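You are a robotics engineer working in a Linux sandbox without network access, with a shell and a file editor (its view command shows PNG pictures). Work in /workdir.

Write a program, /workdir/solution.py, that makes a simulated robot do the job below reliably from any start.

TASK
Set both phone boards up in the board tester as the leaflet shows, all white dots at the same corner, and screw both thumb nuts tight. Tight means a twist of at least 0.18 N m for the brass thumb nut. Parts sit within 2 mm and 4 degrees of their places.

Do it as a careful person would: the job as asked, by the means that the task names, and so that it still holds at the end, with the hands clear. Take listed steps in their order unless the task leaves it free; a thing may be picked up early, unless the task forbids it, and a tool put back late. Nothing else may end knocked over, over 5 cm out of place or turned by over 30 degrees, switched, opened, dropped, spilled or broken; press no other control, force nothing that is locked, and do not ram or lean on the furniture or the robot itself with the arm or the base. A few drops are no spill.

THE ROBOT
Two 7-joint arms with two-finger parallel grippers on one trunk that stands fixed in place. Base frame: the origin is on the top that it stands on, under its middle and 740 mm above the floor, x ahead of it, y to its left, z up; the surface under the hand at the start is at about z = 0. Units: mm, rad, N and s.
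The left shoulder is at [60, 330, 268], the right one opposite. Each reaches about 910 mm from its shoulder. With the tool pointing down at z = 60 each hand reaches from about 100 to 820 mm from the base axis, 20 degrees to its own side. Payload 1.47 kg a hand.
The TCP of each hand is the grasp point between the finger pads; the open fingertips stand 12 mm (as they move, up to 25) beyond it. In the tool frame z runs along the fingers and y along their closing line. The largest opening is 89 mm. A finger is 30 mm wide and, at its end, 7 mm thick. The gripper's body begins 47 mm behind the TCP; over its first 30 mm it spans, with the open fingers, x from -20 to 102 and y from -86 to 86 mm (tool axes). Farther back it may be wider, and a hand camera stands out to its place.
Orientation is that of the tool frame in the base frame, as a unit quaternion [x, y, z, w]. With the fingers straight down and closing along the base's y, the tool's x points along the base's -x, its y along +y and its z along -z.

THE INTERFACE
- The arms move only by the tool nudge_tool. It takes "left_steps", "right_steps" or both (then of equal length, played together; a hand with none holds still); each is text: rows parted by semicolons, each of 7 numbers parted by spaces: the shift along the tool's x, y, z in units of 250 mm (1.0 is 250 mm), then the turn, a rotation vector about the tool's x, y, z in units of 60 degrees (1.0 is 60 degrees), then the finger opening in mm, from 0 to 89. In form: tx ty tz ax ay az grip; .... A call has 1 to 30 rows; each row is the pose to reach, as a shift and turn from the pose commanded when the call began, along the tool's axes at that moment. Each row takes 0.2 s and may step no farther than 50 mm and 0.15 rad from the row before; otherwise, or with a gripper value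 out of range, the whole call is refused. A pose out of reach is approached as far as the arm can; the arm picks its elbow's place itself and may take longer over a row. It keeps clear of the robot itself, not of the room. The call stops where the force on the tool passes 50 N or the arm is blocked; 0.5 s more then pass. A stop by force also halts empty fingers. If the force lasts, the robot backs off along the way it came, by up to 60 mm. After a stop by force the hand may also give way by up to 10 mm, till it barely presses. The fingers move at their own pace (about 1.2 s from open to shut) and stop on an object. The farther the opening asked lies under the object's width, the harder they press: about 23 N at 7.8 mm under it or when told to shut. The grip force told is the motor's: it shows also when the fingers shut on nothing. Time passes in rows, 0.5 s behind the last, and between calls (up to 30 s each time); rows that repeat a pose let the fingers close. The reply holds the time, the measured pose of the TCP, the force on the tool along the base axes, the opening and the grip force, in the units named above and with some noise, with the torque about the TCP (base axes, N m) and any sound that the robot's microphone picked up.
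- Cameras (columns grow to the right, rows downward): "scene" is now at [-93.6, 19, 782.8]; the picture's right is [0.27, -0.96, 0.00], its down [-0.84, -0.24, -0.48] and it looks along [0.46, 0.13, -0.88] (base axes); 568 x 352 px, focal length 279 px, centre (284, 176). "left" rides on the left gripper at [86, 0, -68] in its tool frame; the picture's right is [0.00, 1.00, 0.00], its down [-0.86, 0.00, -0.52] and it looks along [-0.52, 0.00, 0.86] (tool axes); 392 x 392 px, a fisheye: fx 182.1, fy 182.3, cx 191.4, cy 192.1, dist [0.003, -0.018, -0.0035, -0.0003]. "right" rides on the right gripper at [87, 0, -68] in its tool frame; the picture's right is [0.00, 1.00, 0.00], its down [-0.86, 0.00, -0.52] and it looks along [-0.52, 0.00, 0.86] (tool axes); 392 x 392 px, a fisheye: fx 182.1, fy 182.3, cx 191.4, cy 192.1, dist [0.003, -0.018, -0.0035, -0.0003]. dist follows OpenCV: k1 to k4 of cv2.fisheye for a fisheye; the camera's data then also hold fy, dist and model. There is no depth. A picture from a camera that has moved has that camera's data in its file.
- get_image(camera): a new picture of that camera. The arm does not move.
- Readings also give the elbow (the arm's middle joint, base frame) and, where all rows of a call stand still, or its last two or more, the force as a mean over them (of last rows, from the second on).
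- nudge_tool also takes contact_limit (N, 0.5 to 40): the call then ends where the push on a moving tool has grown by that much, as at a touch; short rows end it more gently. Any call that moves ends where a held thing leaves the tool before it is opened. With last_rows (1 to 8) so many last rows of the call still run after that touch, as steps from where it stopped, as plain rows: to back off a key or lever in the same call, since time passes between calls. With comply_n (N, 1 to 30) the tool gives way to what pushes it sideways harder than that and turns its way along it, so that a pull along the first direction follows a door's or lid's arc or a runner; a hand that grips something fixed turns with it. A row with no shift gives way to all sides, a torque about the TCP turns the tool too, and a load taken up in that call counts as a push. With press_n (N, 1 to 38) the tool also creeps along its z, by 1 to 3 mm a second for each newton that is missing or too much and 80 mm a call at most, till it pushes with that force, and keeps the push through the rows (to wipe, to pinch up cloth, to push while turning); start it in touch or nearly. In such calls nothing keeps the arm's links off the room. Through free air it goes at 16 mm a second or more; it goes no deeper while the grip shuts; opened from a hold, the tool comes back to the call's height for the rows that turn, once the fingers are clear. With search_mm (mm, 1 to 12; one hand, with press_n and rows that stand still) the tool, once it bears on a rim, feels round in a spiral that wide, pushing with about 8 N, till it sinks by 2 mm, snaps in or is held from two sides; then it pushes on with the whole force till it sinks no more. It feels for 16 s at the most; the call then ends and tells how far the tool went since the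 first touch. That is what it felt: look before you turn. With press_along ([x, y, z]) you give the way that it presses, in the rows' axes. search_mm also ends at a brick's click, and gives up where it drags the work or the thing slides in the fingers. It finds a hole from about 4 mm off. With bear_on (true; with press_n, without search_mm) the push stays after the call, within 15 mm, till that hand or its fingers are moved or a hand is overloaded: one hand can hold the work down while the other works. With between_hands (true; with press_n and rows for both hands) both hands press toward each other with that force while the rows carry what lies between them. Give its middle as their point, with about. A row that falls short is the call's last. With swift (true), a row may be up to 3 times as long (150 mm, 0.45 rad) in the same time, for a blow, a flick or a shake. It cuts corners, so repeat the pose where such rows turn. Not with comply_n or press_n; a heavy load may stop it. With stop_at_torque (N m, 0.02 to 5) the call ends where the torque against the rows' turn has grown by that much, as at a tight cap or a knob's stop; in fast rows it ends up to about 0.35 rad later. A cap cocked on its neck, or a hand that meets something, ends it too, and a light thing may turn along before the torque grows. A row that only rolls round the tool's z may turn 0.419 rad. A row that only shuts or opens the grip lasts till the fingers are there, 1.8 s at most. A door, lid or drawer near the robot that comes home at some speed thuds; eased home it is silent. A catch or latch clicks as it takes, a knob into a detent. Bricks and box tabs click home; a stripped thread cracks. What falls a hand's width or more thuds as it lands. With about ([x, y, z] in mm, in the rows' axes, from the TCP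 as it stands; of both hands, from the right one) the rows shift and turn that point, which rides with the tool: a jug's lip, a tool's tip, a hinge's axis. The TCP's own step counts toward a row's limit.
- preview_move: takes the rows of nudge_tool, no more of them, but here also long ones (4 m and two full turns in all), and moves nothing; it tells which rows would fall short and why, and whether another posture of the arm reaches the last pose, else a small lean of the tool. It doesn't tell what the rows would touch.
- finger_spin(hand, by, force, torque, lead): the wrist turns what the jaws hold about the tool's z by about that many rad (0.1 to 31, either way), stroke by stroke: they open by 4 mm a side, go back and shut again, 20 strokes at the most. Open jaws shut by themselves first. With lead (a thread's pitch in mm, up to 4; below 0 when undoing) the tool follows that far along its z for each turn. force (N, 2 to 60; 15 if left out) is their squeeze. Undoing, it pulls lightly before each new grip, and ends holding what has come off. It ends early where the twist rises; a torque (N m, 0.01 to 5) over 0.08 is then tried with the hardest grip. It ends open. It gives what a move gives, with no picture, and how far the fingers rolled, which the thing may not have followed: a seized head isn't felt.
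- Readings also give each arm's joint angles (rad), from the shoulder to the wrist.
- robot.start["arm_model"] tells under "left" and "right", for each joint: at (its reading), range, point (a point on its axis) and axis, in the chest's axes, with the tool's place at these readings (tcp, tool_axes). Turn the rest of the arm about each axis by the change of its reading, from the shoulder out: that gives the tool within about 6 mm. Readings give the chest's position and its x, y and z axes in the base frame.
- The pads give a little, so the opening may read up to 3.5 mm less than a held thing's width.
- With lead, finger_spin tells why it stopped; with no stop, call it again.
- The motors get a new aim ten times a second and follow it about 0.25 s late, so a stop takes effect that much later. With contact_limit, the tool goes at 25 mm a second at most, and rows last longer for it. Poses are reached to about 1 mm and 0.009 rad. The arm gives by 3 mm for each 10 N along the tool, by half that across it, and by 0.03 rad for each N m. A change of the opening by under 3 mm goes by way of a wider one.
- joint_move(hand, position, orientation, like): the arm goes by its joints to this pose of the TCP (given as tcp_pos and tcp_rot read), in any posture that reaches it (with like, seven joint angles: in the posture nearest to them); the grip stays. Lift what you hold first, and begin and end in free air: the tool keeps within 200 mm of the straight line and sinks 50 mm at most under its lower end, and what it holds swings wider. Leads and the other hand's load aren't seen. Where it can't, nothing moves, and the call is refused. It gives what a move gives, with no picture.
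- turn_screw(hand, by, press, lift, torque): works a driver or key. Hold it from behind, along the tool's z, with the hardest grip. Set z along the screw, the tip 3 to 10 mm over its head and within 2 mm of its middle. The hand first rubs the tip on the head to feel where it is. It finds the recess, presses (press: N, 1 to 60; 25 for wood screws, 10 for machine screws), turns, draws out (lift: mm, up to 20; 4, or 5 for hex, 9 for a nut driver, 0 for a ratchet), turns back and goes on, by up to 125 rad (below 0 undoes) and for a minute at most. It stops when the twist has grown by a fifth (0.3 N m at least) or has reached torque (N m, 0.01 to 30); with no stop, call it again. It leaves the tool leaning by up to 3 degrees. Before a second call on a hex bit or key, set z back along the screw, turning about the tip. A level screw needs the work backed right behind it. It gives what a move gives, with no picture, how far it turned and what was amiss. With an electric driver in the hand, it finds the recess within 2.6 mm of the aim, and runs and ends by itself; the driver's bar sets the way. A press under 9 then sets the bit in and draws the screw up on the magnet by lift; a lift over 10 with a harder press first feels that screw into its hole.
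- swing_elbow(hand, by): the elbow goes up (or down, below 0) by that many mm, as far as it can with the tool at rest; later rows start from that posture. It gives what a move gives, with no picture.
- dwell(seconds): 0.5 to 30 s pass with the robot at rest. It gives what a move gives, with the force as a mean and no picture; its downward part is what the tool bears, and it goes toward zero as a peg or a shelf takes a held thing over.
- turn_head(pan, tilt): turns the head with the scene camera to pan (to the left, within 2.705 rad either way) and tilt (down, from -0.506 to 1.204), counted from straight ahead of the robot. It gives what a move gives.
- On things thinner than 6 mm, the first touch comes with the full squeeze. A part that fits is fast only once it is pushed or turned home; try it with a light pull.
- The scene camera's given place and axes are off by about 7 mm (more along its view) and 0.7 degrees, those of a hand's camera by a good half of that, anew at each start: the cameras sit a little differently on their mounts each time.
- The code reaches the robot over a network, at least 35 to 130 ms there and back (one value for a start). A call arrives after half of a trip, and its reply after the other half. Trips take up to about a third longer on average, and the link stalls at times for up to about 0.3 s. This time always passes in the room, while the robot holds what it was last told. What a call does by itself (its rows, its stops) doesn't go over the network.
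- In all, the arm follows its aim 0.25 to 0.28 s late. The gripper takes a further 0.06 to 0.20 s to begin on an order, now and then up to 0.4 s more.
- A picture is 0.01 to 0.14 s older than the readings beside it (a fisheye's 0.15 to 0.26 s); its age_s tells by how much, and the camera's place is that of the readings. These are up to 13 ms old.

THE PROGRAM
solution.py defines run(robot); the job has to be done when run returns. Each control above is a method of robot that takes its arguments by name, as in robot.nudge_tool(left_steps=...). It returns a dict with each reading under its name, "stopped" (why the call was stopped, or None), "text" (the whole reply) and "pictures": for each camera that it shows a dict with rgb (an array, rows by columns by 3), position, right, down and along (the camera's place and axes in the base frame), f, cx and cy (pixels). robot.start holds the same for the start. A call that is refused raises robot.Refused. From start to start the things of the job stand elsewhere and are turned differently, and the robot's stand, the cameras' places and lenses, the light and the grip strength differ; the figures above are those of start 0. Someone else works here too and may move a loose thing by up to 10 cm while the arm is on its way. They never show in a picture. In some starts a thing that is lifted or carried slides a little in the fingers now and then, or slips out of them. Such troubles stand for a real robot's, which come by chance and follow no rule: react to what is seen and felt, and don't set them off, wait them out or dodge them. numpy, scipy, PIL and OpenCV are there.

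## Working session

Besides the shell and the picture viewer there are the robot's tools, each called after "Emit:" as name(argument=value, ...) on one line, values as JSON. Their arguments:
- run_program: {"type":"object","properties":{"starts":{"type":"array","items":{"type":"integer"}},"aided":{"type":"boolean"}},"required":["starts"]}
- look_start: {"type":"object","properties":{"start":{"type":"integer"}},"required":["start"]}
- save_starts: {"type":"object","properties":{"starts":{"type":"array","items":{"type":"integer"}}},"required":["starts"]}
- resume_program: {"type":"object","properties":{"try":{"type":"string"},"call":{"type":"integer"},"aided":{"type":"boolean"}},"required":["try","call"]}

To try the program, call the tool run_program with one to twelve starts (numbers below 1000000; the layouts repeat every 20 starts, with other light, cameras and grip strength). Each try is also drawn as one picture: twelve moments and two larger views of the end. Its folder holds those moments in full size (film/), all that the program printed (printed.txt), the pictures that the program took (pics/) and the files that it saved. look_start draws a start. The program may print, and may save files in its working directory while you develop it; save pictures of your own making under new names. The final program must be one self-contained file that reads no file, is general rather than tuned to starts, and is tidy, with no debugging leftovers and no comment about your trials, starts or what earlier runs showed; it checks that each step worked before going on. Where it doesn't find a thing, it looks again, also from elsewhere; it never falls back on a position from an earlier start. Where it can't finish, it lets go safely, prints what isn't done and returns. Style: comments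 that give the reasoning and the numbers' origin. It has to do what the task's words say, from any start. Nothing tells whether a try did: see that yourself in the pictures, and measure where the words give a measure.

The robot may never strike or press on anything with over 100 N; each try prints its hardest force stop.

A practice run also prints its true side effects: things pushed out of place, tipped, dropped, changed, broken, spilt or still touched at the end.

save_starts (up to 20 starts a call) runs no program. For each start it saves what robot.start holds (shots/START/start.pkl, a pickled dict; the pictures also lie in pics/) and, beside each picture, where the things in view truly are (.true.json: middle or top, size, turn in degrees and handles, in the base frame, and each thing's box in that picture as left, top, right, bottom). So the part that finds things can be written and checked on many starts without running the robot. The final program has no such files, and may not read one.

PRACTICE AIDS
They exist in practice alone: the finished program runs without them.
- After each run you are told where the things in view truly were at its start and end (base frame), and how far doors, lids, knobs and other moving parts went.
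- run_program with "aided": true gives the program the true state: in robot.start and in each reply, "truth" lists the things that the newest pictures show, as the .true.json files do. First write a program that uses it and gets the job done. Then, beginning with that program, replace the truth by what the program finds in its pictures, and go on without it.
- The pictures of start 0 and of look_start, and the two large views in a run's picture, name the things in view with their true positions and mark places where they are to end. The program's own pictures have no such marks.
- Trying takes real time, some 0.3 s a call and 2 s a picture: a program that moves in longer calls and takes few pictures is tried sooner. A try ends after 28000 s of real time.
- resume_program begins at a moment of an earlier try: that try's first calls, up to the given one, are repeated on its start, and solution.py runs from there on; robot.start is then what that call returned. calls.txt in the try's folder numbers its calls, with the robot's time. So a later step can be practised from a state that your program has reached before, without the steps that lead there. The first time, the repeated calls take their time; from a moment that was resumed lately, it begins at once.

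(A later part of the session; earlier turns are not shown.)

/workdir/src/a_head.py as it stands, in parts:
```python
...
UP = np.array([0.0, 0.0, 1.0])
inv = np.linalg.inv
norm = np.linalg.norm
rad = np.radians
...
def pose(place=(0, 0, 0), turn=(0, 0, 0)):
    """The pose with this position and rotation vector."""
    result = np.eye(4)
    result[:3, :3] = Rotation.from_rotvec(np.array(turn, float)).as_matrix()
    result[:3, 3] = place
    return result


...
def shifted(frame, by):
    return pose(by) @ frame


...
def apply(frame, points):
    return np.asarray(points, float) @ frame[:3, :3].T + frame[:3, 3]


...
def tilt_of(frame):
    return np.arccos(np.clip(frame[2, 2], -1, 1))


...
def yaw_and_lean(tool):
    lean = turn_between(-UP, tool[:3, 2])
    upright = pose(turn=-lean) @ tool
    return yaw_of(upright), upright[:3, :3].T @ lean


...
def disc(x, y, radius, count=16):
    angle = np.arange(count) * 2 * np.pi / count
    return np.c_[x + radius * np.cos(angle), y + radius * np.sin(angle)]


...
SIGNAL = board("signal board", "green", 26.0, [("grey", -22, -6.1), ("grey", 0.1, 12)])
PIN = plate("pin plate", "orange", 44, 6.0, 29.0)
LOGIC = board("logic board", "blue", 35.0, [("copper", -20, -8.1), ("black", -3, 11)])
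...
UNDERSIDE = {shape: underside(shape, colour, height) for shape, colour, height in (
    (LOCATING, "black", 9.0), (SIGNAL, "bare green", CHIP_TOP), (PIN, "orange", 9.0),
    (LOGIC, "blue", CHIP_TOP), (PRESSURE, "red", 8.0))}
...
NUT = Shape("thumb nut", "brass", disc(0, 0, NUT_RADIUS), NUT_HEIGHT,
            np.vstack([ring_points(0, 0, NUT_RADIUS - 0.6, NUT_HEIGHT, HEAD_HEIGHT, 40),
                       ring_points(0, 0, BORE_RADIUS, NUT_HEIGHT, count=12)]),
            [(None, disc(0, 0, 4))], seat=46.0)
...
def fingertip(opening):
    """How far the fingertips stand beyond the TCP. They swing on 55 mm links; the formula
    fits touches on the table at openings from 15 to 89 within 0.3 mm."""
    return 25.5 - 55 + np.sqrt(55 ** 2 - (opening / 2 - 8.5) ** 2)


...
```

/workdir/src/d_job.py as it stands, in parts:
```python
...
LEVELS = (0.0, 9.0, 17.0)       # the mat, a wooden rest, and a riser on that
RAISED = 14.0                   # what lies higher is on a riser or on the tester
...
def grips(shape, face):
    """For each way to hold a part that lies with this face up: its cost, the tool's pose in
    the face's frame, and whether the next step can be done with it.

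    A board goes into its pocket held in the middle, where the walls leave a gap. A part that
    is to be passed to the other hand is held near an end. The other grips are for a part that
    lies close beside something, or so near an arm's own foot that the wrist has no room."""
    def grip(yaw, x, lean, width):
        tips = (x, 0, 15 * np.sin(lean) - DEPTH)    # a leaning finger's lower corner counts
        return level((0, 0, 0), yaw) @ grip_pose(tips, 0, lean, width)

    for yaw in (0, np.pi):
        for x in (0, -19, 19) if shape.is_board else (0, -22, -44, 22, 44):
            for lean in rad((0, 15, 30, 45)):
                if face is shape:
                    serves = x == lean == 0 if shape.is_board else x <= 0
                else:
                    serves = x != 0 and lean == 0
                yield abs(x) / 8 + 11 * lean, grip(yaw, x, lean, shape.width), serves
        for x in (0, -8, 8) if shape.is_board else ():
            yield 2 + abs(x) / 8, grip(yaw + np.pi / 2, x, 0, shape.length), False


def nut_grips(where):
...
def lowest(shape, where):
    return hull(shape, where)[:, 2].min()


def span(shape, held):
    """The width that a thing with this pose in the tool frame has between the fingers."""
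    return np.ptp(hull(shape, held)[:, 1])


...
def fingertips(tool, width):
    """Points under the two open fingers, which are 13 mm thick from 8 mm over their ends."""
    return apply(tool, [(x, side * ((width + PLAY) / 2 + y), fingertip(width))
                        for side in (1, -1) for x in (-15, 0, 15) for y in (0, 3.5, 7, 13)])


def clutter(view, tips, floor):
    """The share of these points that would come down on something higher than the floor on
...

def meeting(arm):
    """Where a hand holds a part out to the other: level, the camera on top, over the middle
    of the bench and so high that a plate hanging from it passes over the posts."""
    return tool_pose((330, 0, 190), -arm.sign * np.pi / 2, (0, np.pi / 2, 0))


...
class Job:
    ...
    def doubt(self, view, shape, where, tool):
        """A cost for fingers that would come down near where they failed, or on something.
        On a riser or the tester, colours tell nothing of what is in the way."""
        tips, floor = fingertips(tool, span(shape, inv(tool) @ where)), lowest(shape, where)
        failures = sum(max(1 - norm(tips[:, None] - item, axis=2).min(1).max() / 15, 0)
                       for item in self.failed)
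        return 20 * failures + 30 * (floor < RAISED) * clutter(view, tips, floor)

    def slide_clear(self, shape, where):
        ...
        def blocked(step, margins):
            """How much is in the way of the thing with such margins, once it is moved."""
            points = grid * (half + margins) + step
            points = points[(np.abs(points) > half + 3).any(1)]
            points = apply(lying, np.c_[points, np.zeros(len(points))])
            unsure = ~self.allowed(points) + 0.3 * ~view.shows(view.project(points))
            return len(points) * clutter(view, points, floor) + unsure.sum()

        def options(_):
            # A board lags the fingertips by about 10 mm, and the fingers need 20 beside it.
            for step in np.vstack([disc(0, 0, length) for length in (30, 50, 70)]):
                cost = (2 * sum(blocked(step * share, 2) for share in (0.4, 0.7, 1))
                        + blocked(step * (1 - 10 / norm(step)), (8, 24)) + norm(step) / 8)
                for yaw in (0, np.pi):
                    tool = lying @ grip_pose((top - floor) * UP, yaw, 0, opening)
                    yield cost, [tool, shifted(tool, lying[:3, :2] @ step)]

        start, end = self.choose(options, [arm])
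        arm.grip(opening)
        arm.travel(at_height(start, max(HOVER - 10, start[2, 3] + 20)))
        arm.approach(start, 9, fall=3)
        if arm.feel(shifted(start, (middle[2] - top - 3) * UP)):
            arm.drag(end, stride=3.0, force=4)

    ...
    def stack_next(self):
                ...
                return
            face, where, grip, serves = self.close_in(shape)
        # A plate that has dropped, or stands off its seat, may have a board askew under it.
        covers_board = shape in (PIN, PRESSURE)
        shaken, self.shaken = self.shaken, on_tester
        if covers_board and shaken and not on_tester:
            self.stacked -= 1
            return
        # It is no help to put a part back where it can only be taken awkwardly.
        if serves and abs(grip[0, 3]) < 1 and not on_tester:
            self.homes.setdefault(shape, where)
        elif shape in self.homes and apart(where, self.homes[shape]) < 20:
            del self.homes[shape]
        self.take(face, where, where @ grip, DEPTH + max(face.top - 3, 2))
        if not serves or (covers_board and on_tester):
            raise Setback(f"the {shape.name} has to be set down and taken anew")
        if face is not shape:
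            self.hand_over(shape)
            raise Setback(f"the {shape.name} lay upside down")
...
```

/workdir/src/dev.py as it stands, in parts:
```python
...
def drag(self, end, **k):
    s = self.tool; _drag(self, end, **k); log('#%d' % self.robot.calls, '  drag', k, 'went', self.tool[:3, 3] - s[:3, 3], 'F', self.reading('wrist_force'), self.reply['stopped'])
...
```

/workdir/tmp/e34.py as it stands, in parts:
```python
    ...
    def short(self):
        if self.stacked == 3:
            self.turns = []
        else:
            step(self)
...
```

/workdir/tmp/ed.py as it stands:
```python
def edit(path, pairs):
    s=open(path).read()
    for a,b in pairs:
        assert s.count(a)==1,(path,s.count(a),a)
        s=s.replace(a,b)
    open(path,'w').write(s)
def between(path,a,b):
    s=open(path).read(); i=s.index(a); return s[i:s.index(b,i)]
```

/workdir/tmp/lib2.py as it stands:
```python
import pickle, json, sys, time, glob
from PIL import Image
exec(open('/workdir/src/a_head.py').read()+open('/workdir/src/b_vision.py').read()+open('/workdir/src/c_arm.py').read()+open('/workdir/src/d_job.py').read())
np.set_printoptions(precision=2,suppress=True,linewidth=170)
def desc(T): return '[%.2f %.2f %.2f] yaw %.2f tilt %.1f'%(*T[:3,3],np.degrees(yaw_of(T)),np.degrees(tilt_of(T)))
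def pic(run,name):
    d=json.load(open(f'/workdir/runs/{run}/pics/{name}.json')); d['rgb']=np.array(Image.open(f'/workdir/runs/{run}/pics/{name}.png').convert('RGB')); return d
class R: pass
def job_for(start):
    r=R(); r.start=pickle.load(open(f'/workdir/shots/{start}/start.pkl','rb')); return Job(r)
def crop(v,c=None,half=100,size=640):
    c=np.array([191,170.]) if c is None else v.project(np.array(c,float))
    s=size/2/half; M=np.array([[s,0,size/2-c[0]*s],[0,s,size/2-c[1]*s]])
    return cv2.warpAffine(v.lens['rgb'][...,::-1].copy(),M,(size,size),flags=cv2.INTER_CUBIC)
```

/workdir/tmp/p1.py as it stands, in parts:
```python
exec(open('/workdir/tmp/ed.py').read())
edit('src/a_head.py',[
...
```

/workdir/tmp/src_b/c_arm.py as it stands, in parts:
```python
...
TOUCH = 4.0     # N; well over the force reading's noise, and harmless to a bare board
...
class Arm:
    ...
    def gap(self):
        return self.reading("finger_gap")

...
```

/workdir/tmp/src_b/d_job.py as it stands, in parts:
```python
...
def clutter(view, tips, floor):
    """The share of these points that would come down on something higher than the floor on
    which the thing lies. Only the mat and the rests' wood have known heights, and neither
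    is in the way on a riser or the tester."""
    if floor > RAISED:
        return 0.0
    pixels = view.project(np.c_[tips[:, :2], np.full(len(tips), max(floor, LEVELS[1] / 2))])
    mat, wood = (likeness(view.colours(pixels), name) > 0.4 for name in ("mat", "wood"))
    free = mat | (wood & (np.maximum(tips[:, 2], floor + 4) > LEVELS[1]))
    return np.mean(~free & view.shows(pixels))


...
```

View /workdir/tmp/o.png

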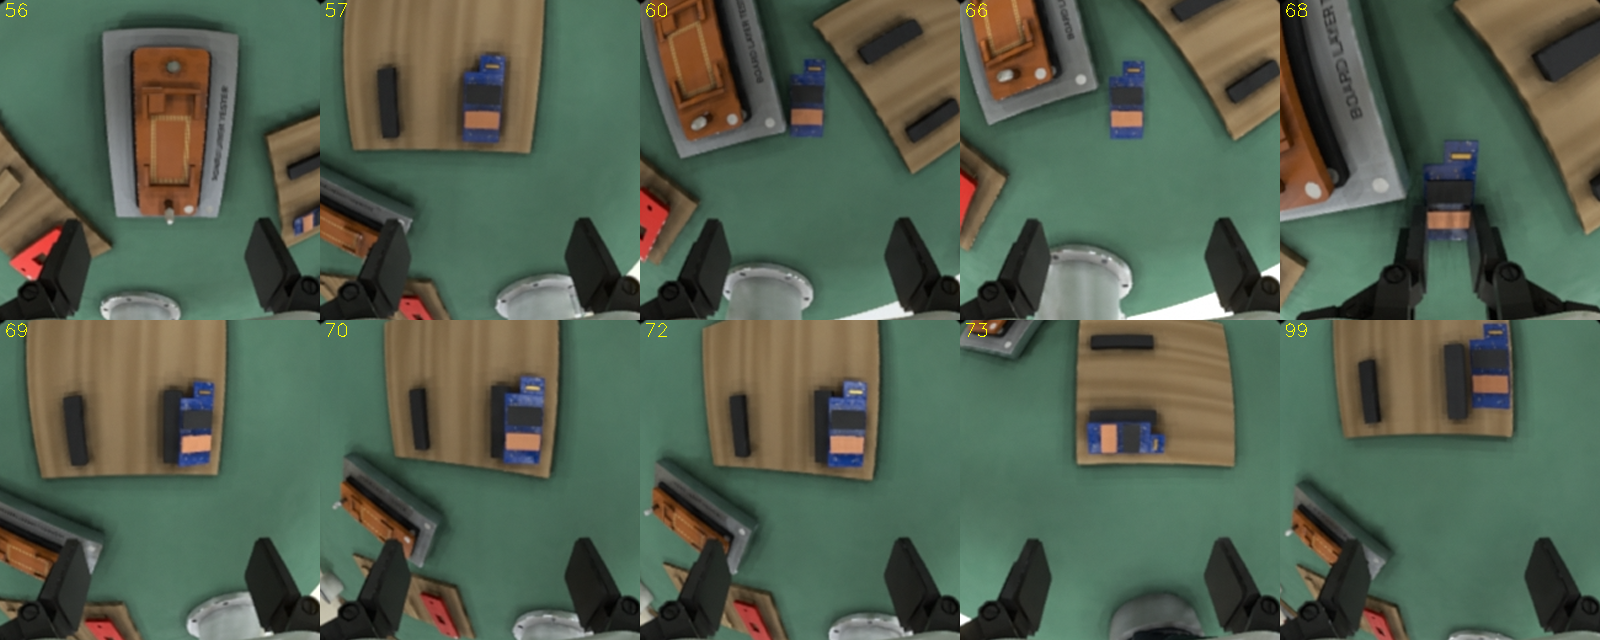

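```bash
cd /workdir && sed -n '850,872p' runs/041_start206/calls.txt | cut -c1-260; ls runs/041_start206 | grep -v "^v_" ; awk '$1>=254 && $1<=350' runs/041_start206/printed.txt | grep -v "spot\|preview\|fit_edges" | cut -c1-190
```

```text
850 719.4 s nudge_tool
851 719.4 s get_image
852 721.0 s nudge_tool
853 722.6 s swing_elbow
854 722.6 s preview_move
855 722.7 s preview_move
856 725.2 s nudge_tool
857 725.3 s preview_move
858 727.6 s nudge_tool
859 728.6 s nudge_tool
860 731.4 s nudge_tool
861 732.5 s nudge_tool
862 733.9 s nudge_tool
863 735.4 s nudge_tool
864 735.5 s preview_move
865 735.5 s preview_move
866 735.6 s preview_move
867 735.6 s preview_move
868 735.7 s preview_move
869 737.2 s nudge_tool
870 738.0 s nudge_tool
871 738.0 s get_image
872 738.7 s preview_move
calls.txt
film
film.png
pics
printed.txt
solution.py
 254.2 SETBACK the signal board has to be set down and taken anew
 254.2 >> recover
 254.2 >> put_back
 260.4 #297   approach in 3 calls miss [ 0.74 -1.1   0.1 ] rot [-0.03  0.01 -0.22]
 263.0 #298   feel from [ 0.74 -1.1  16.1 ] TOUCH miss [-1.06 -0.2   4.1 ] rot [-0.03  0.01 -0.22] z 42.9 F [0.6, 0.3, 0.0] gap 23.6
 264.2   grip 36.0 gap 35.9 force 0.0 F [0.6, -0.2, 0.7] z 42.8
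 267.1   grip 89.0 gap 89.0 force 0.1 F [0.1, -0.6, 0.4] z 99.2
 269.7 #309 look 27 left [272.2 154.5 98.4] yaw -78.0 lean [0.  0.2] j7 -39 elbow z 555 
 269.7    measure signal board [290.46 102.39 13.65] yaw -75.24 tilt 20.3 q 0.99 n 102 TRUE [291.0, 102.0] yaw -76.0 tilt 21 z [9.0, 21.0] 
 272.8 #317 look 28 left [284.0 161.0 100.9] yaw -75.2 lean [-20.1  -0.5] j7 -55 elbow z 564 
 272.8    measure signal board [290.00 102.57 12.15] yaw -75.55 tilt 22.7 q 0.96 n 99 TRUE [291.0, 102.0] yaw -76.0 tilt 21 z [9.0, 21.0] 
 272.8 >> second_look  signal board  
 275.5 #324 look 29 left [296.2 105.8 100.6] yaw -74.9 lean [-22.8  -1.3] j7 -53 elbow z 561 
 275.5    measure signal board [290.63 102.42 14.46] yaw -74.82 tilt 21.9 q 0.90 n 154 TRUE [291.0, 102.0] yaw -76.0 tilt 21 z [9.0, 21.0] 
 275.5 >> take signal board   8.0
 277.4   grip 36.0 gap 35.9 force 0.0 F [0.4, 0.6, 0.0] z 100.6
 283.1 #330   approach in 5 calls miss [ 0.49 -0.2  -0.28] rot [ 0.17  0.05 -0.02]
 285.1 #331   feel from [ 0.49 -0.2  15.36] TOUCH miss [ 1.39 -0.1   9.16] rot [ 0.17  0.05 -0.02] z 40.9 F [-0.4, -0.4, 0.5] gap 35.4
 285.1 SETBACK the fingers met something on the way to the signal board
 285.1 >> recover
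 286.2   grip 47.4 gap 47.6 force 0.0 F [-0.6, -0.7, 1.5] z 41.6
 289.2   grip 89.0 gap 88.7 force 0.0 F [-0.9, 0.4, -0.6] z 100.1
 291.6 #342 look 30 left [283.6 158.6 99.6] yaw -75.1 lean [-22.7  -1.2] j7 -57 elbow z 566 
 291.6    measure signal board [294.48 104.54 12.63] yaw -77.20 tilt 18.9 q 0.96 n 99 TRUE [295.0, 103.0] yaw -77.0 tilt 21 z [9.0, 21.0] 
 296.8 #348 look 31 left [232.0 91.2 98.3] yaw 12.5 lean [ -0.3 -18.6] j7 41 elbow z 565 
 296.8    measure signal board [289.64 102.88 15.23] yaw -74.86 tilt 18.5 q 0.69 n 71 TRUE [295.0, 103.0] yaw -77.0 tilt 21 z [9.0, 21.0] 
 296.8 >> second_look  signal board  
 299.2 #353 look 32 left [286.7 103.8 100.5] yaw 15.7 lean [  4.1 -18.1] j7 43 elbow z 566 
 299.2    measure signal board [290.87 103.29 14.63] yaw -76.60 tilt 18.6 q 0.81 n 154 TRUE [295.0, 103.0] yaw -77.0 tilt 21 z [9.0, 21.0] 
 299.2 >> take signal board   8.0
 300.9   grip 72.0 gap 72.0 force 0.1 F [-0.9, -0.5, -0.3] z 100.4
 306.4 #359   approach in 5 calls miss [ 0.65 -0.62 -0.88] rot [-0.04  0.32  0.23]
 309.4 #360   feel from [ 0.65 -0.62 16.67] TOUCH miss [-0.05  1.18  3.57] rot [-0.18 -0.29 -0.34] z 32.1 F [-0.6, -0.6, 1.0] gap 72.0
 310.1   settle in 1 calls miss [0.35 0.18 0.04]
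 311.8   grip 54.0 gap 62.3 force 26.9 F [0.3, 0.8, 1.2] z 34.9
 312.6 #364 look 33 left [287.6 103.8 35.0] yaw 13.9 lean [  2.2 -18.6] j7 37 elbow z 557 
 312.6    best_fit signal board [292.16 104.22 14.43] yaw -77.40 tilt 18.3 q 0.92
 312.6    note held says [290.49 105.30 14.69] yaw -76.44 tilt 18.4 bias [ 1.37  1.45 -0.24] TRUE [296.0, 104.0] yaw -78.0 tilt 21 z [9.0, 22.0]
 314.2 SETBACK the signal board has to be set down and taken anew
 314.2 >> recover
 314.2 >> put_back
 320.7 #371   approach in 3 calls miss [ 0.74 -0.4   0.73] rot [-0.04 -0.09  0.15]
 323.4 #372   feel from [ 0.74 -0.4  16.73] TOUCH miss [-0.86  1.1   4.13] rot [-0.04 -0.09  0.15] z 20.9 F [0.2, -0.2, 1.3] gap 62.3
 324.5   grip 72.0 gap 72.1 force 0.1 F [-0.4, -0.4, 0.1] z 21.0
 327.5   grip 89.0 gap 88.7 force 0.1 F [0.5, -0.2, -0.8] z 100.9
 332.2 #383 look 34 left [383.6 104.6 99.2] yaw -69.6 lean [-0.1  0.3] j7 -35 elbow z 564 
 332.2    measure signal board [407.17 53.90 -1.39] yaw -70.91 tilt 0.0 q 0.94 n 97 TRUE [407.0, 52.0] yaw -71.0 tilt 0 z [0.0, 3.0] 
 332.2 >> second_look  signal board  
 332.2 >> take signal board   8.0
 334.2   grip 36.0 gap 35.8 force 0.0 F [0.2, -0.5, -0.6] z 99.3
 341.1 #393   approach in 5 calls miss [ 0.36 -0.59 -1.12] rot [-0.19  0.13 -0.14]
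 343.3 #394   feel from [ 0.36 -0.59 14.53] TOUCH miss [0.56 0.41 6.13] rot [-0.25  0.04 -0.14] z 24.8 F [-1.1, 0.0, 0.1] gap 35.8
 343.3   settle in 0 calls miss [0.56 0.41 0.06]
 345.2   grip 18.0 gap 23.7 force 21.4 F [-0.7, 0.6, 2.4] z 25.8
 345.9 #397 look 35 left [408.7 55.5 25.9] yaw -71.0 lean [ 0.1 -0.1] j7 -28 elbow z 534 
 345.9    best_fit signal board [408.19 53.65 -0.28] yaw -71.01 tilt 0.1 q 0.82
 345.9    note held says [408.84 55.30 0.09] yaw -71.02 tilt 0.1 bias [1.35 1.14 0.36] TRUE [409.0, 52.0] yaw -71.0 tilt 0 z [0.0, 3.0]
 347.9 #398 TEXT ['stopped in row 5 (left hand): the held thing left the tool; the commanded pose is now the measured one']
 347.9 SETBACK the signal board slipped out of the fingers
 347.9 >> recover
 349.1   grip 30.4 gap 30.5 force 0.1 F [-0.6, 1.4, 0.0] z 99.7
```

```bash
cd /workdir && ls runs/041_start206/pics | wc -l; ls runs/041_start206/pics | sed -n '130,146p'; cat tmp/mont.py; cat tmp/e34.py
```

```text
442
1505_left.png
1523_left.json
1523_left.png
1529_left.json
1529_left.png
1534_left.json
1534_left.png
1556_left.json
1556_left.png
1563_left.json
1563_left.png
1581_left.json
1581_left.png
1587_left.json
1587_left.png
1592_left.json
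1592_left.png
import sys,glob,os
from PIL import Image, ImageDraw
run,lo,hi=sys.argv[1],int(sys.argv[2]),int(sys.argv[3])
names=sorted((os.path.basename(p)[:-4] for p in glob.glob(f'runs/{run}/pics/*.png')),key=lambda n:int(n.split('_')[0]))
names=[n for n in names if lo<=int(n.split('_')[0])<=hi][:20]
W=320
im=Image.new('RGB',(W*5,W*((len(names)+4)//5)))
for i,n in enumerate(names):
    p=Image.open(f'runs/{run}/pics/{n}.png').convert('RGB').resize((W,W))
    ImageDraw.Draw(p).text((2,2),n,fill=(255,255,0))
    im.paste(p,(W*(i%5),W*(i//5)))
im.save('tmp/o.png')

def experiment(robot):
    now = robot.start
    robot.start = pickle.load(open('/workdir/shots/119/start.pkl', 'rb'))
    job = Job(robot)
    for arm in job.arms: arm.reply = now
    job.stacked, job.shaken = 2, True
    job.last_seen[PIN.name] = level((300, 206, 0), 0)
    step = Job.step
    def short(self):
        if self.stacked == 3:
            self.turns = []
        else:
            step(self)
    Job.step = short
    try:
        job.work()
    finally:
        job.stand_clear()
```

```bash
cd /workdir && cat > tmp/takes.py <<'EOF'
import sys,re
run,lo,hi=sys.argv[1],float(sys.argv[2]),float(sys.argv[3])
lastm='';lastlook=''
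for l in open(f'runs/{run}/printed.txt'):
    m=re.match(r'\s*([\d.]+) (.*)',l)
    if not m or not lo<=float(m[1])<=hi: continue
    t,s=m[1],m[2].strip()
    if ' look ' in s: lastlook=re.sub(r'#\d+ look | j7.*','',s)
    if s.startswith(('measure','fit_nut')): lastm=re.sub(r'measure \w+ \w+','',s)
    if s.startswith('>> take'): print(t,'TAKE',lastlook,'|',lastm[:140])
    elif 'feel from' in s: print('      feel',re.sub(r'.*\] (TOUCH|free) miss (\[[^]]*\]).*(z [\d.]+).*(gap.*)',r'\1 \2 \3 \4',s))
    elif 'drag' in s: print('      ',s[:110])
    elif 'SETBACK' in s: print('      ',s[8:70])
EOF
python3 tmp/takes.py 041_start204 150 660
```

```text
       let go on purpose
164.0 TAKE 18 left [269.8 147.7 100.6] yaw 2.6 lean [-0.1 -0.3] |  [328.34 147.70 0.41] yaw 4.44 tilt 0.0 q 0.84 n 87 TRUE [329.0, 148.0] yaw 3.0 tilt 0 z [0.0, 3.0]
      feel TOUCH [-1.09 -0.81 25.73] z 44.4 gap 36.6
       the fingers met something on the way to the signal board
184.1 TAKE 20 left [322.9 221.9 101.0] yaw -85.5 lean [-0.2  0.1] |  [328.08 148.06 1.27] yaw 2.89 tilt 0.0 q 0.96 n 99 TRUE [329.0, 148.0] yaw 3.0 tilt 0 z [0.0, 3.0]
      feel TOUCH [ 4.55 -0.01 24.07] z 36.2 gap 71.8
       the fingers met something on the way to the signal board
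208.9 TAKE 22 left [323.9 224.6 99.9] yaw -86.8 lean [0.4 0.1] |  [328.16 147.94 0.91] yaw 3.05 tilt 0.0 q 0.95 n 98 TRUE [329.0, 148.0] yaw 3.0 tilt 0 z [0.0, 3.0]
      feel TOUCH [ 0.02 -0.54  9.79] z 32.5 gap 4.3
       #243   drag {'stride': 3.0, 'force': 4} went [ 66.1 -23.1  -5.8] F [-0.4, 1.5, 3.4] None
       the signal board had to be slid clear
239.2 TAKE 24 left [309.6 145.9 100.9] yaw -2.3 lean [0.3 0.2] |  [367.02 142.03 0.97] yaw -2.03 tilt 0.0 q 0.91 n 94 TRUE [368.0, 142.0] yaw -3.0 tilt 0 z [0.0, 3.0]
      feel TOUCH [-1.5  -0.4  25.93] z 44.6 gap 36.7
       the fingers met something on the way to the signal board
259.6 TAKE 26 left [370.6 218.3 100.2] yaw -93.0 lean [ 0.2 -0.1] |  [366.68 141.96 0.98] yaw -2.63 tilt 0.0 q 0.99 n 102 TRUE [368.0, 142.0] yaw -3.0 tilt 0 z [0.0, 3.0]
      feel TOUCH [0.5  0.4  6.07] z 18.2 gap 72.1
       the fingers did not close on the signal board
284.9 TAKE 27 left [308.7 144.8 99.9] yaw -2.6 lean [ 0.1 -0.1] |  [367.27 141.45 0.86] yaw -2.26 tilt 0.0 q 0.93 n 96 TRUE [368.0, 141.0] yaw -3.0 tilt 0 z [0.0, 3.0]
      feel TOUCH [ 0.19 -0.3   5.29] z 28.0 gap 3.2
       #322   drag {'stride': 3.0, 'force': 4} went [  9.4 -28.4  -0.5] F [0.0, 1.1, 3.2] None
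       the signal board had to be slid clear
306.4 TAKE 28 left [310.1 146.8 100.2] yaw -3.2 lean [ 0.1 -0.3] |  [375.90 124.97 1.83] yaw -2.79 tilt 0.0 q 0.96 n 99 TRUE [376.0, 124.0] yaw -3.0 tilt 0 z [0.0, 3.0]
      feel TOUCH [ 0.03 -0.32  5.93] z 24.6 gap 36.0
      feel TOUCH [ 0.28 -0.24  1.06] z 51.7 gap 23.3
      feel TOUCH [0.06 0.75 3.36] z 53.9 gap 2.8
366.0 TAKE 33 left [491.6 392.3 100.2] yaw -99.2 lean [0.1 0. ] |  [485.05 354.80 17.41] yaw -99.59 tilt 0.0 q 0.99 n 113 TRUE [486.0, 355.0] yaw -100.0 tilt 0 z [17.0, 26.0]
      feel free [ 0.21 -0.28 -0.5 ] z 32.8 gap 54.0
       let go on purpose
      feel TOUCH [ 0.3  -0.59  3.26] z 53.8 gap 2.5
425.7 TAKE 42 left [393.5 280.1 100.4] yaw -9.7 lean [-22.    2.7] |  [395.48 272.38 12.79] yaw -9.27 tilt 21.9 q 0.88 n 192 TRUE [396.0, 273.0] yaw -9.0 tilt 25 z [0.0, 30.0]
      feel TOUCH [-0.15  0.2  17.39] z 45.2 gap 54.4
       the fingers met something on the way to the pin plate
447.8 TAKE 45 left [377.8 285.1 99.3] yaw 1.1 lean [-28.3  42.6] |  [394.77 272.23 11.80] yaw -9.34 tilt 23.3 q 0.96 n 219 TRUE [396.0, 273.0] yaw -9.0 tilt 26 z [0.0, 30.0]
      feel free [-0.5  -0.31  0.45] z 37.5 gap 17.8
       the pin plate had to be slid clear
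471.1 TAKE 47 left [356.8 283.8 101.3] yaw -8.1 lean [-1.9  2.5] |  [394.90 276.24 -0.13] yaw -8.47 tilt 0.0 q 0.96 n 110 TRUE [396.0, 276.0] yaw -9.0 tilt 0 z [0.0, 9.0]
      feel TOUCH [-0.44  0.47 26.3 ] z 42.6 gap 54.0
       the fingers met something on the way to the pin plate
488.7 TAKE 49 left [382.3 278.4 100.2] yaw -8.6 lean [ 0.  29.7] |  [398.10 276.62 8.03] yaw -8.18 tilt 0.0 q 0.83 n 95 TRUE [396.0, 276.0] yaw -9.0 tilt 0 z [0.0, 9.0]
      feel TOUCH [-0.61  0.17 17.2 ] z 46.8 gap 54.2
       the fingers met something on the way to the pin plate
507.5 TAKE 51 left [375.9 280.2 98.9] yaw -8.4 lean [-0. -0.] |  [395.17 276.37 0.08] yaw -8.54 tilt 0.0 q 0.95 n 217 TRUE [396.0, 276.0] yaw -9.0 tilt 0 z [0.0, 9.0]
      feel TOUCH [1.06 0.02 6.  ] z 31.5 gap 17.8
       #612   drag {'stride': 3.0, 'force': 4} went [-31.1   4.3  -0.3] F [-0.7, 0.2, 5.0] None
       the pin plate had to be slid clear
530.7 TAKE 53 left [318.4 287.3 100.3] yaw -8.6 lean [-0.2 -0.2] |  [363.84 279.72 0.45] yaw -8.39 tilt 0.0 q 0.99 n 113 TRUE [364.0, 279.0] yaw -8.0 tilt 0 z [0.0, 9.0]
      feel TOUCH [ 0.21 -0.28 25.9 ] z 42.2 gap 53.6
       the fingers met something on the way to the pin plate
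544.3 TAKE 54 left [326.1 286.3 100.8] yaw -8.3 lean [ 0.1 -0. ] |  [363.77 279.73 0.42] yaw -8.42 tilt 0.0 q 0.99 n 113 TRUE [364.0, 279.0] yaw -8.0 tilt 0 z [0.0, 9.0]
      feel TOUCH [-0.27 -0.76 26.  ] z 42.3 gap 53.5
       the fingers met something on the way to the pin plate
564.4 TAKE 56 left [350.7 282.1 100.0] yaw -8.2 lean [ 0.3 29.8] |  [363.36 279.50 0.49] yaw -8.34 tilt 0.0 q 0.98 n 112 TRUE [364.0, 279.0] yaw -8.0 tilt 0 z [0.0, 9.0]
      feel TOUCH [ 0.21 -0.23  5.8 ] z 31.3 gap 18.3
       #698   drag {'stride': 3.0, 'force': 4} went [-29.    3.9  -0.3] F [0.5, 0.7, 7.1] None
       the pin plate had to be slid clear
589.2 TAKE 58 left [289.1 290.2 99.5] yaw -8.0 lean [ 0.2 -0.1] |  [334.29 283.33 0.25] yaw -7.97 tilt 0.0 q 0.99 n 113 TRUE [335.0, 283.0] yaw -8.0 tilt 0 z [0.0, 9.0]
      feel TOUCH [-0.43 -1.1  14.8 ] z 31.1 gap 53.6
       the fingers met something on the way to the pin plate
605.5 TAKE 59 left [296.1 289.5 99.8] yaw -8.0 lean [0.2 0.1] |  [334.32 283.31 0.29] yaw -8.00 tilt 0.0 q 0.99 n 113 TRUE [335.0, 283.0] yaw -8.0 tilt 0 z [0.0, 9.0]
      feel TOUCH [-0.09 -0.75 14.7 ] z 31.0 gap 53.9
       the fingers met something on the way to the pin plate
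621.4 TAKE 60 left [296.0 289.4 100.5] yaw -8.0 lean [-0.1  0.3] |  [334.27 283.39 0.47] yaw -8.00 tilt 0.0 q 0.98 n 112 TRUE [335.0, 283.0] yaw -8.0 tilt 0 z [0.0, 9.0]
      feel TOUCH [ 0.34 -0.12  5.7 ] z 31.2 gap 18.1
       #781   drag {'stride': 3.0, 'force': 4} went [-69.8  10.    0. ] F [0.0, -0.3, 3.0] None
       the pin plate had to be slid clear
651.1 TAKE 62 left [225.7 298.3 100.2] yaw -8.0 lean [ 0.1 -0.1] |  [264.25 292.46 0.61] yaw -8.01 tilt 0.0 q 1.00 n 114 TRUE [265.0, 292.0] yaw -8.0 tilt 0 z [0.0, 9.0]Traceback (most recent call last):
  File "/workdir/tmp/takes.py", line 6, in <module>
    if not m or not lo<=float(m[1])<=hi: continue
                        ~~~~~^^^^^^
ValueError: could not convert string to float: '.'
```

```bash
cd /workdir && python3 tmp/takes.py 041_start206 975 1350
```

```text
987.2 TAKE 101 left [219.0 -10.0 101.9] yaw -67.7 lean [ 2.6 -1.2] |  [218.45 -11.14 7.91] yaw -67.67 tilt 0.0 q 0.84 n 159 TRUE [218.0, -12.0] yaw -68.0 tilt 0 z [9.0, 12.0]
      feel TOUCH [-0.29  0.39 13.93] z 41.6 gap 35.8
       the fingers met something on the way to the logic board
1007.3 TAKE 103 left [285.6 15.7 99.5] yaw -157.5 lean [ 0.1 -0.4] |  [218.61 -11.54 7.62] yaw -67.37 tilt 0.0 q 1.00 n 107 TRUE [218.0, -12.0] yaw -68.0 tilt 0 z [9.0, 12.0]
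      feel TOUCH [-0.32 -0.97  5.77] z 26.9 gap 72.2
       the fingers did not close on the logic board
1031.1 TAKE 104 left [197.1 41.3 99.9] yaw -67.5 lean [-0.3 -0.2] |  [218.30 -12.19 8.12] yaw -67.37 tilt 0.0 q 0.90 n 96 TRUE [218.0, -14.0] yaw -68.0 tilt 0 z [9.0, 12.0]
      feel TOUCH [ 0.66 -0.5   4.79] z 36.5 gap 3.9
       #1222   drag {'stride': 3.0, 'force': 4} went [-36.3 -34.5  -1.8] F [0.3, -0.3, -0.5] None
       the logic board had to be slid clear
1059.7 TAKE 107 left [195.8 -30.6 98.8] yaw -67.0 lean [24.6 -0.1] |  [200.67 -28.99 4.75] yaw -66.93 tilt 22.8 q 0.93 n 176 TRUE [200.0, -30.0] yaw -68.0 tilt 24 z [0.0, 13.0]
      feel TOUCH [ 0.8  -1.69  9.79] z 31.7 gap 35.4
       the fingers met something on the way to the logic board
1081.0 TAKE 110 left [182.7 -8.4 102.5] yaw -70.6 lean [27.8 11.8] |  [201.01 -28.79 4.19] yaw -66.39 tilt 26.6 q 0.93 n 199 TRUE [200.0, -30.0] yaw -68.0 tilt 24 z [0.0, 13.0]
      feel TOUCH [ 0.59  0.49 11.1 ] z 35.2 gap 36.2
       the fingers met something on the way to the logic board
1102.8 TAKE 113 left [199.6 -41.6 100.2] yaw -69.7 lean [24.5 13.4] |  [200.82 -29.41 5.42] yaw -66.76 tilt 24.8 q 0.92 n 179 TRUE [200.0, -30.0] yaw -68.0 tilt 24 z [0.0, 13.0]
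      feel TOUCH [-0.93 -0.73  7.83] z 36.3 gap 3.3
       #1316   drag {'stride': 3.0, 'force': 4} went [-43.7 -18.8 -11.6] F [2.3, 3.3, 6.9] None
       the logic board had to be slid clear
1127.9 TAKE 115 left [194.8 -31.0 101.9] yaw -67.0 lean [25.9 -1.3] |  [200.77 -29.60 4.08] yaw -66.92 tilt 24.1 q 0.90 n 170 TRUE [200.0, -31.0] yaw -67.0 tilt 23 z [0.0, 13.0]
      feel TOUCH [-0.12 -0.28 10.93] z 32.0 gap 35.6
       the fingers met something on the way to the logic board
1146.6 TAKE 117 left [184.4 -9.2 100.3] yaw -69.9 lean [24.2 11.6] |  [200.87 -29.96 4.14] yaw -66.68 tilt 25.9 q 0.94 n 201 TRUE [200.0, -31.0] yaw -67.0 tilt 23 z [0.0, 13.0]
      feel TOUCH [-1.27 -1.02 10.45] z 34.6 gap 35.3
       the fingers met something on the way to the logic board
1169.0 TAKE 120 left [197.3 -44.0 99.7] yaw -71.1 lean [27.8 11.7] |  [200.85 -30.20 5.06] yaw -67.39 tilt 26.8 q 0.89 n 172 TRUE [200.0, -31.0] yaw -67.0 tilt 23 z [0.0, 13.0]
      feel TOUCH [-0.17  0.42  8.52] z 36.6 gap 3.0
       #1396   drag {'stride': 3.0, 'force': 4} went [-46.1 -19.6 -11.9] F [2.2, 1.7, 4.0] None
       the logic board had to be slid clear
1194.5 TAKE 122 left [192.9 -32.7 102.9] yaw -67.2 lean [26.3 -1.9] |  [200.43 -30.67 4.23] yaw -66.82 tilt 22.8 q 0.93 n 175 TRUE [199.0, -32.0] yaw -67.0 tilt 22 z [0.0, 13.0]
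      feel TOUCH [ 0.92 -0.07 10.62] z 32.0 gap 36.4
       the fingers met something on the way to the logic board
1216.1 TAKE 125 left [185.0 -11.3 102.7] yaw -70.3 lean [25.9 12.4] |  [200.40 -30.98 4.49] yaw -66.77 tilt 27.3 q 0.93 n 199 TRUE [199.0, -32.0] yaw -67.0 tilt 22 z [0.0, 13.0]
      feel TOUCH [-0.72  0.57 11.07] z 35.1 gap 35.9
       the fingers met something on the way to the logic board
1237.5 TAKE 128 left [199.0 -46.1 101.7] yaw -69.4 lean [24.7 11.8] |  [200.25 -30.91 3.96] yaw -66.22 tilt 23.9 q 0.89 n 172 TRUE [199.0, -32.0] yaw -67.0 tilt 22 z [0.0, 13.0]
      feel TOUCH [-0.13 -0.75  9.45] z 36.3 gap 3.9
       #1482   drag {'stride': 3.0, 'force': 4} went [-44.3 -19.5 -11.7] F [3.2, 1.4, 6.2] None
       the logic board had to be slid clear
1262.1 TAKE 130 left [192.0 -35.6 97.2] yaw -66.3 lean [22.7 -1.8] |  [199.02 -32.11 4.39] yaw -66.38 tilt 23.6 q 0.94 n 178 TRUE [198.0, -33.0] yaw -67.0 tilt 21 z [0.0, 12.0]
      feel TOUCH [-0.11 -0.65 10.25] z 31.7 gap 34.9
       the fingers met something on the way to the logic board
1285.8 TAKE 133 left [185.9 -35.8 100.5] yaw -156.5 lean [  0.2 -23.2] |  [198.97 -31.95 3.60] yaw -66.13 tilt 22.7 q 0.94 n 202 TRUE [198.0, -33.0] yaw -67.0 tilt 21 z [0.0, 12.0]
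      feel TOUCH [ 0.04  0.09 11.2 ] z 22.7 gap 71.3
       the fingers met something on the way to the logic board
1317.3 TAKE 138 left [182.2 -13.0 100.2] yaw -68.6 lean [22.  12.4] |  [199.24 -31.59 1.87] yaw -65.24 tilt 24.8 q 0.92 n 197 TRUE [198.0, -33.0] yaw -67.0 tilt 21 z [0.0, 12.0]
      feel TOUCH [ 0.9  -0.5  11.45] z 36.1 gap 3.0
       #1583   drag {'stride': 3.0, 'force': 4} went [-47.  -21.2  -3. ] F [-0.5, -0.2, -0.2] None
       the logic board had to be slid clear
1343.0 TAKE 140 left [151.3 5.5 97.7] yaw -67.4 lean [-0.1 -0.1] |  [169.49 -45.63 -0.26] yaw -67.40 tilt 0.0 q 0.98 n 105 TRUE [169.0, -47.0] yaw -68.0 tilt 0 z [0.0, 3.0]Traceback (most recent call last):
  File "/workdir/tmp/takes.py", line 6, in <module>
    if not m or not lo<=float(m[1])<=hi: continue
                        ~~~~~^^^^^^
ValueError: could not convert string to float: '.'
```

```bash
cd /workdir && sed -i 's/m=re.match(r.\\s\*(\[\\d.\]+) (.\*).,l)/m=re.match(r"\\s*(\\d[\\d.]*) (.*)",l)/' tmp/takes.py && python3 - <<'EOF'
exec(open('/workdir/tmp/ed.py').read())
P='src/d_job.py'
edit(P,[
('''    is to be passed to the other hand is held near an end. The other grips are for a part that
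    lies close beside something, or so near an arm's own foot that the wrist has no room."""
''','''    is to be passed to the other hand is held near an end. The other grips are for a part that
    leans on or lies close beside something, or so near an arm's foot that the wrist has no room."""
'''),
('''        for x in (0, -8, 8) if shape.is_board else ():
            yield 2 + abs(x) / 8, grip(yaw + np.pi / 2, x, 0, shape.length), False
''','''        for x in (0, -8, 8) if shape.is_board else ():
            for lean in rad((0, 15, 30)):
                yield 2 + abs(x) / 8 + lean, grip(yaw + np.pi / 2, x, lean, shape.length), False
'''),
('''def meeting(arm):
''','''def bite(shape, where, tool):
    """How far both fingers get past a part's edges before one meets what the part lies on."""
    width = span(shape, inv(tool) @ where)
    sunk = max(lowest(shape, where) - fingertips(tool, width)[:, 2].min(), 0)
    x, y, z = apply(inv(shifted(tool, sunk * UP)) @ where, shape.edges[:, :3]).T
    sides = [(np.abs(x) < 15) & (side * y > width / 2 - 4) for side in (1, -1)]
    return min((fingertip(width) - z[side]).max(initial=0) for side in sides)


def meeting(arm):
'''),
('''        """A cost for fingers that would come down near where they failed, or on something.
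        On a riser or the tester, colours tell nothing of what is in the way."""
''','''        """A cost for fingers that would come down near where they failed, or on something, or
        not far enough: their rounded ends ride over an edge that is under 2 mm high. On a riser
        or the tester, neither the colours nor the thing's own height tell what is in the way."""
'''),
('''        return 20 * failures + 30 * (floor < RAISED) * clutter(view, tips, floor)
''','''        if floor > RAISED:
            return 20 * failures
        shallow = 0 if shape is NUT else max(2.3 - bite(shape, where, tool), 0)
        return 20 * failures + 30 * clutter(view, tips, floor) + 12 * shallow
'''),
('''            # A board lags the fingertips by about 10 mm, and the fingers need 20 beside it.
            for step in np.vstack([disc(0, 0, length) for length in (30, 50, 70)]):
                cost = (2 * sum(blocked(step * share, 2) for share in (0.4, 0.7, 1))
                        + blocked(step * (1 - 10 / norm(step)), (8, 24)) + norm(step) / 8)
''','''            # A board lags the fingertips by about 10 mm, and the fingers need 20 beside it.
            # A wooden rest is so light that it may come along, so there the way is kept short.
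            lengths = (30, 60, 100) if floor < LEVELS[1] / 2 else (30,)
            for step in np.vstack([disc(0, 0, length) for length in lengths]):
                cost = (sum(blocked(step * share, 2) for share in (0.25, 0.5, 0.75, 1))
                        + blocked(step * (1 - 10 / norm(step)), (8, 24)) + norm(step) / 25)
'''),
('arm.drag(end, stride=3.0, force=4)','arm.drag(end, stride=3.0, force=3)'),
('''        # It is no help to put a part back where it can only be taken awkwardly.
        if serves and abs(grip[0, 3]) < 1 and not on_tester:
''','''        # It is no help to put a part back where it can only be taken awkwardly, and a board
        # easily falls off its narrow riser.
        if serves and abs(grip[0, 3]) < 1 and not on_tester and not shape.is_board:
'''),
])
EOF
cat > tmp/t_bite.py <<'EOF'
exec(open('/workdir/tmp/lib2.py').read())
for shape,face,where in ((SIGNAL,SIGNAL,pose()),(LOGIC,LOGIC,pose()),(LOGIC,LOGIC,pose((0,0,5),(rad(22),0,0))),(LOGIC,LOGIC,pose((0,0,10),(0,rad(20),0))),(LOGIC,UNDERSIDE[LOGIC],pose()),(PIN,PIN,pose()),(PIN,PIN,pose((0,0,9),(rad(24),0,0))),(PIN,UNDERSIDE[PIN],pose())):
    print(face.name,face.top,'tilt %.0f'%np.degrees(tilt_of(where)))
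    rows=[]
    for cost,grip,serves in grips(shape,face):
        b=bite(face,where,where@grip); y,l=yaw_and_lean(grip)
        rows.append((cost+15*(not serves)+12*max(2.3-b,0),'yaw %4.0f lean %3.0f xy %s bite %.1f %s'%(np.degrees(y),np.degrees(l[1]),apply(grip,(0,0,22))[:2].round(0),b,serves)))
    for r in sorted(rows)[:8]: print('   %.1f %s'%r)
EOF
python3 tmp/t_bite.py
```

```text
signal board 1.2 tilt 0
   0.0 yaw    0 lean   0 xy [0. 0.] bite 2.7 True
   0.0 yaw  180 lean   0 xy [-0. -0.] bite 2.7 True
   17.4 yaw    0 lean   0 xy [-19.   0.] bite 2.7 False
   17.4 yaw    0 lean   0 xy [19.  0.] bite 2.7 False
   17.4 yaw  180 lean   0 xy [-19.   0.] bite 2.7 False
   17.4 yaw  180 lean   0 xy [19. -0.] bite 2.7 False
   21.5 yaw  180 lean  15 xy [-18.   0.] bite 2.2 False
   21.9 yaw  180 lean  15 xy [ 1. -0.] bite 2.0 False
logic board 1.2 tilt 0
   0.0 yaw    0 lean   0 xy [0. 0.] bite 2.7 True
   0.0 yaw  180 lean   0 xy [-0. -0.] bite 2.7 True
   17.4 yaw    0 lean   0 xy [-19.   0.] bite 2.7 False
   17.4 yaw    0 lean   0 xy [19.  0.] bite 2.7 False
   17.4 yaw  180 lean   0 xy [-19.   0.] bite 2.7 False
   17.4 yaw  180 lean   0 xy [19. -0.] bite 2.7 False
   25.0 yaw  180 lean  45 xy [ 2. -0.] bite 2.2 False
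   25.0 yaw  180 lean  15 xy [ 1. -0.] bite 1.7 False
logic board 1.2 tilt 22
   17.3 yaw  -90 lean  15 xy [-0. -0.] bite 4.0 False
   18.0 yaw   90 lean   0 xy [0. 8.] bite 4.1 False
   18.0 yaw  -90 lean   0 xy [0. 8.] bite 4.1 False
   18.3 yaw   90 lean  15 xy [0. 8.] bite 4.1 False
   18.3 yaw  -90 lean  15 xy [-0. -8.] bite 4.1 False
   18.5 yaw   90 lean  30 xy [0. 9.] bite 5.4 False
   18.5 yaw  -90 lean  30 xy [-0. -9.] bite 5.2 False
   22.0 yaw   90 lean  30 xy [0. 1.] bite 1.9 False
logic board 1.2 tilt 20
   0.0 yaw    0 lean   0 xy [0. 0.] bite 8.5 True
   0.0 yaw  180 lean   0 xy [-0. -0.] bite 8.5 True
   17.4 yaw    0 lean   0 xy [-19.   0.] bite 8.7 False
   17.4 yaw    0 lean   0 xy [19.  0.] bite 2.4 False
   17.4 yaw  180 lean   0 xy [-19.   0.] bite 8.7 False
   17.4 yaw  180 lean   0 xy [19. -0.] bite 2.4 False
   17.9 yaw    0 lean  15 xy [-1.  0.] bite 6.7 False
   17.9 yaw  180 lean  15 xy [ 1. -0.] bite 7.5 False
logic board 2.7 tilt 0
   2.4 yaw    0 lean   0 xy [-19.   0.] bite 2.7 True
   2.4 yaw    0 lean   0 xy [19.  0.] bite 2.7 True
   2.4 yaw  180 lean   0 xy [-19.   0.] bite 2.7 True
   2.4 yaw  180 lean   0 xy [19. -0.] bite 2.7 True
   15.0 yaw    0 lean   0 xy [0. 0.] bite 2.7 False
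   15.0 yaw  180 lean   0 xy [-0. -0.] bite 2.7 False
   17.0 yaw   90 lean   0 xy [ 0. -0.] bite 2.7 False
   17.0 yaw  -90 lean   0 xy [-0.  0.] bite 2.7 False
pin plate 6.0 tilt 0
   0.0 yaw    0 lean   0 xy [0. 0.] bite 6.0 True
   0.0 yaw  180 lean   0 xy [-0. -0.] bite 6.0 True
   2.8 yaw    0 lean   0 xy [-22.   0.] bite 6.0 True
   2.8 yaw  180 lean   0 xy [22. -0.] bite 6.0 True
   2.9 yaw    0 lean  15 xy [-0.  0.] bite 6.1 True
   2.9 yaw  180 lean  15 xy [ 0. -0.] bite 6.1 True
   5.5 yaw    0 lean   0 xy [-44.   0.] bite 6.0 True
   5.5 yaw  180 lean   0 xy [44. -0.] bite 6.0 True
pin plate 6.0 tilt 24
   27.6 yaw    0 lean   0 xy [0. 0.] bite 0.0 True
   27.6 yaw  180 lean   0 xy [-0. -0.] bite 0.0 True
   30.3 yaw    0 lean   0 xy [-22.   0.] bite 0.0 True
   30.3 yaw  180 lean   0 xy [22. -0.] bite 0.0 True
   30.5 yaw    0 lean  15 xy [-0.  0.] bite 0.0 True
   30.5 yaw  180 lean  15 xy [ 0. -0.] bite 0.0 True
   33.1 yaw    0 lean   0 xy [-44.   0.] bite 0.0 True
   33.1 yaw  180 lean   0 xy [44. -0.] bite 0.0 True
pin plate 9.0 tilt 0
   2.8 yaw    0 lean   0 xy [-22.   0.] bite 9.0 True
   2.8 yaw    0 lean   0 xy [22.  0.] bite 9.0 True
   2.8 yaw  180 lean   0 xy [-22.   0.] bite 9.0 True
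   2.8 yaw  180 lean   0 xy [22. -0.] bite 9.0 True
   5.5 yaw    0 lean   0 xy [-44.   0.] bite 9.0 True
   5.5 yaw    0 lean   0 xy [44.  0.] bite 9.0 True
   5.5 yaw  180 lean   0 xy [-44.   0.] bite 9.0 True
   5.5 yaw  180 lean   0 xy [44. -0.] bite 9.0 True
```

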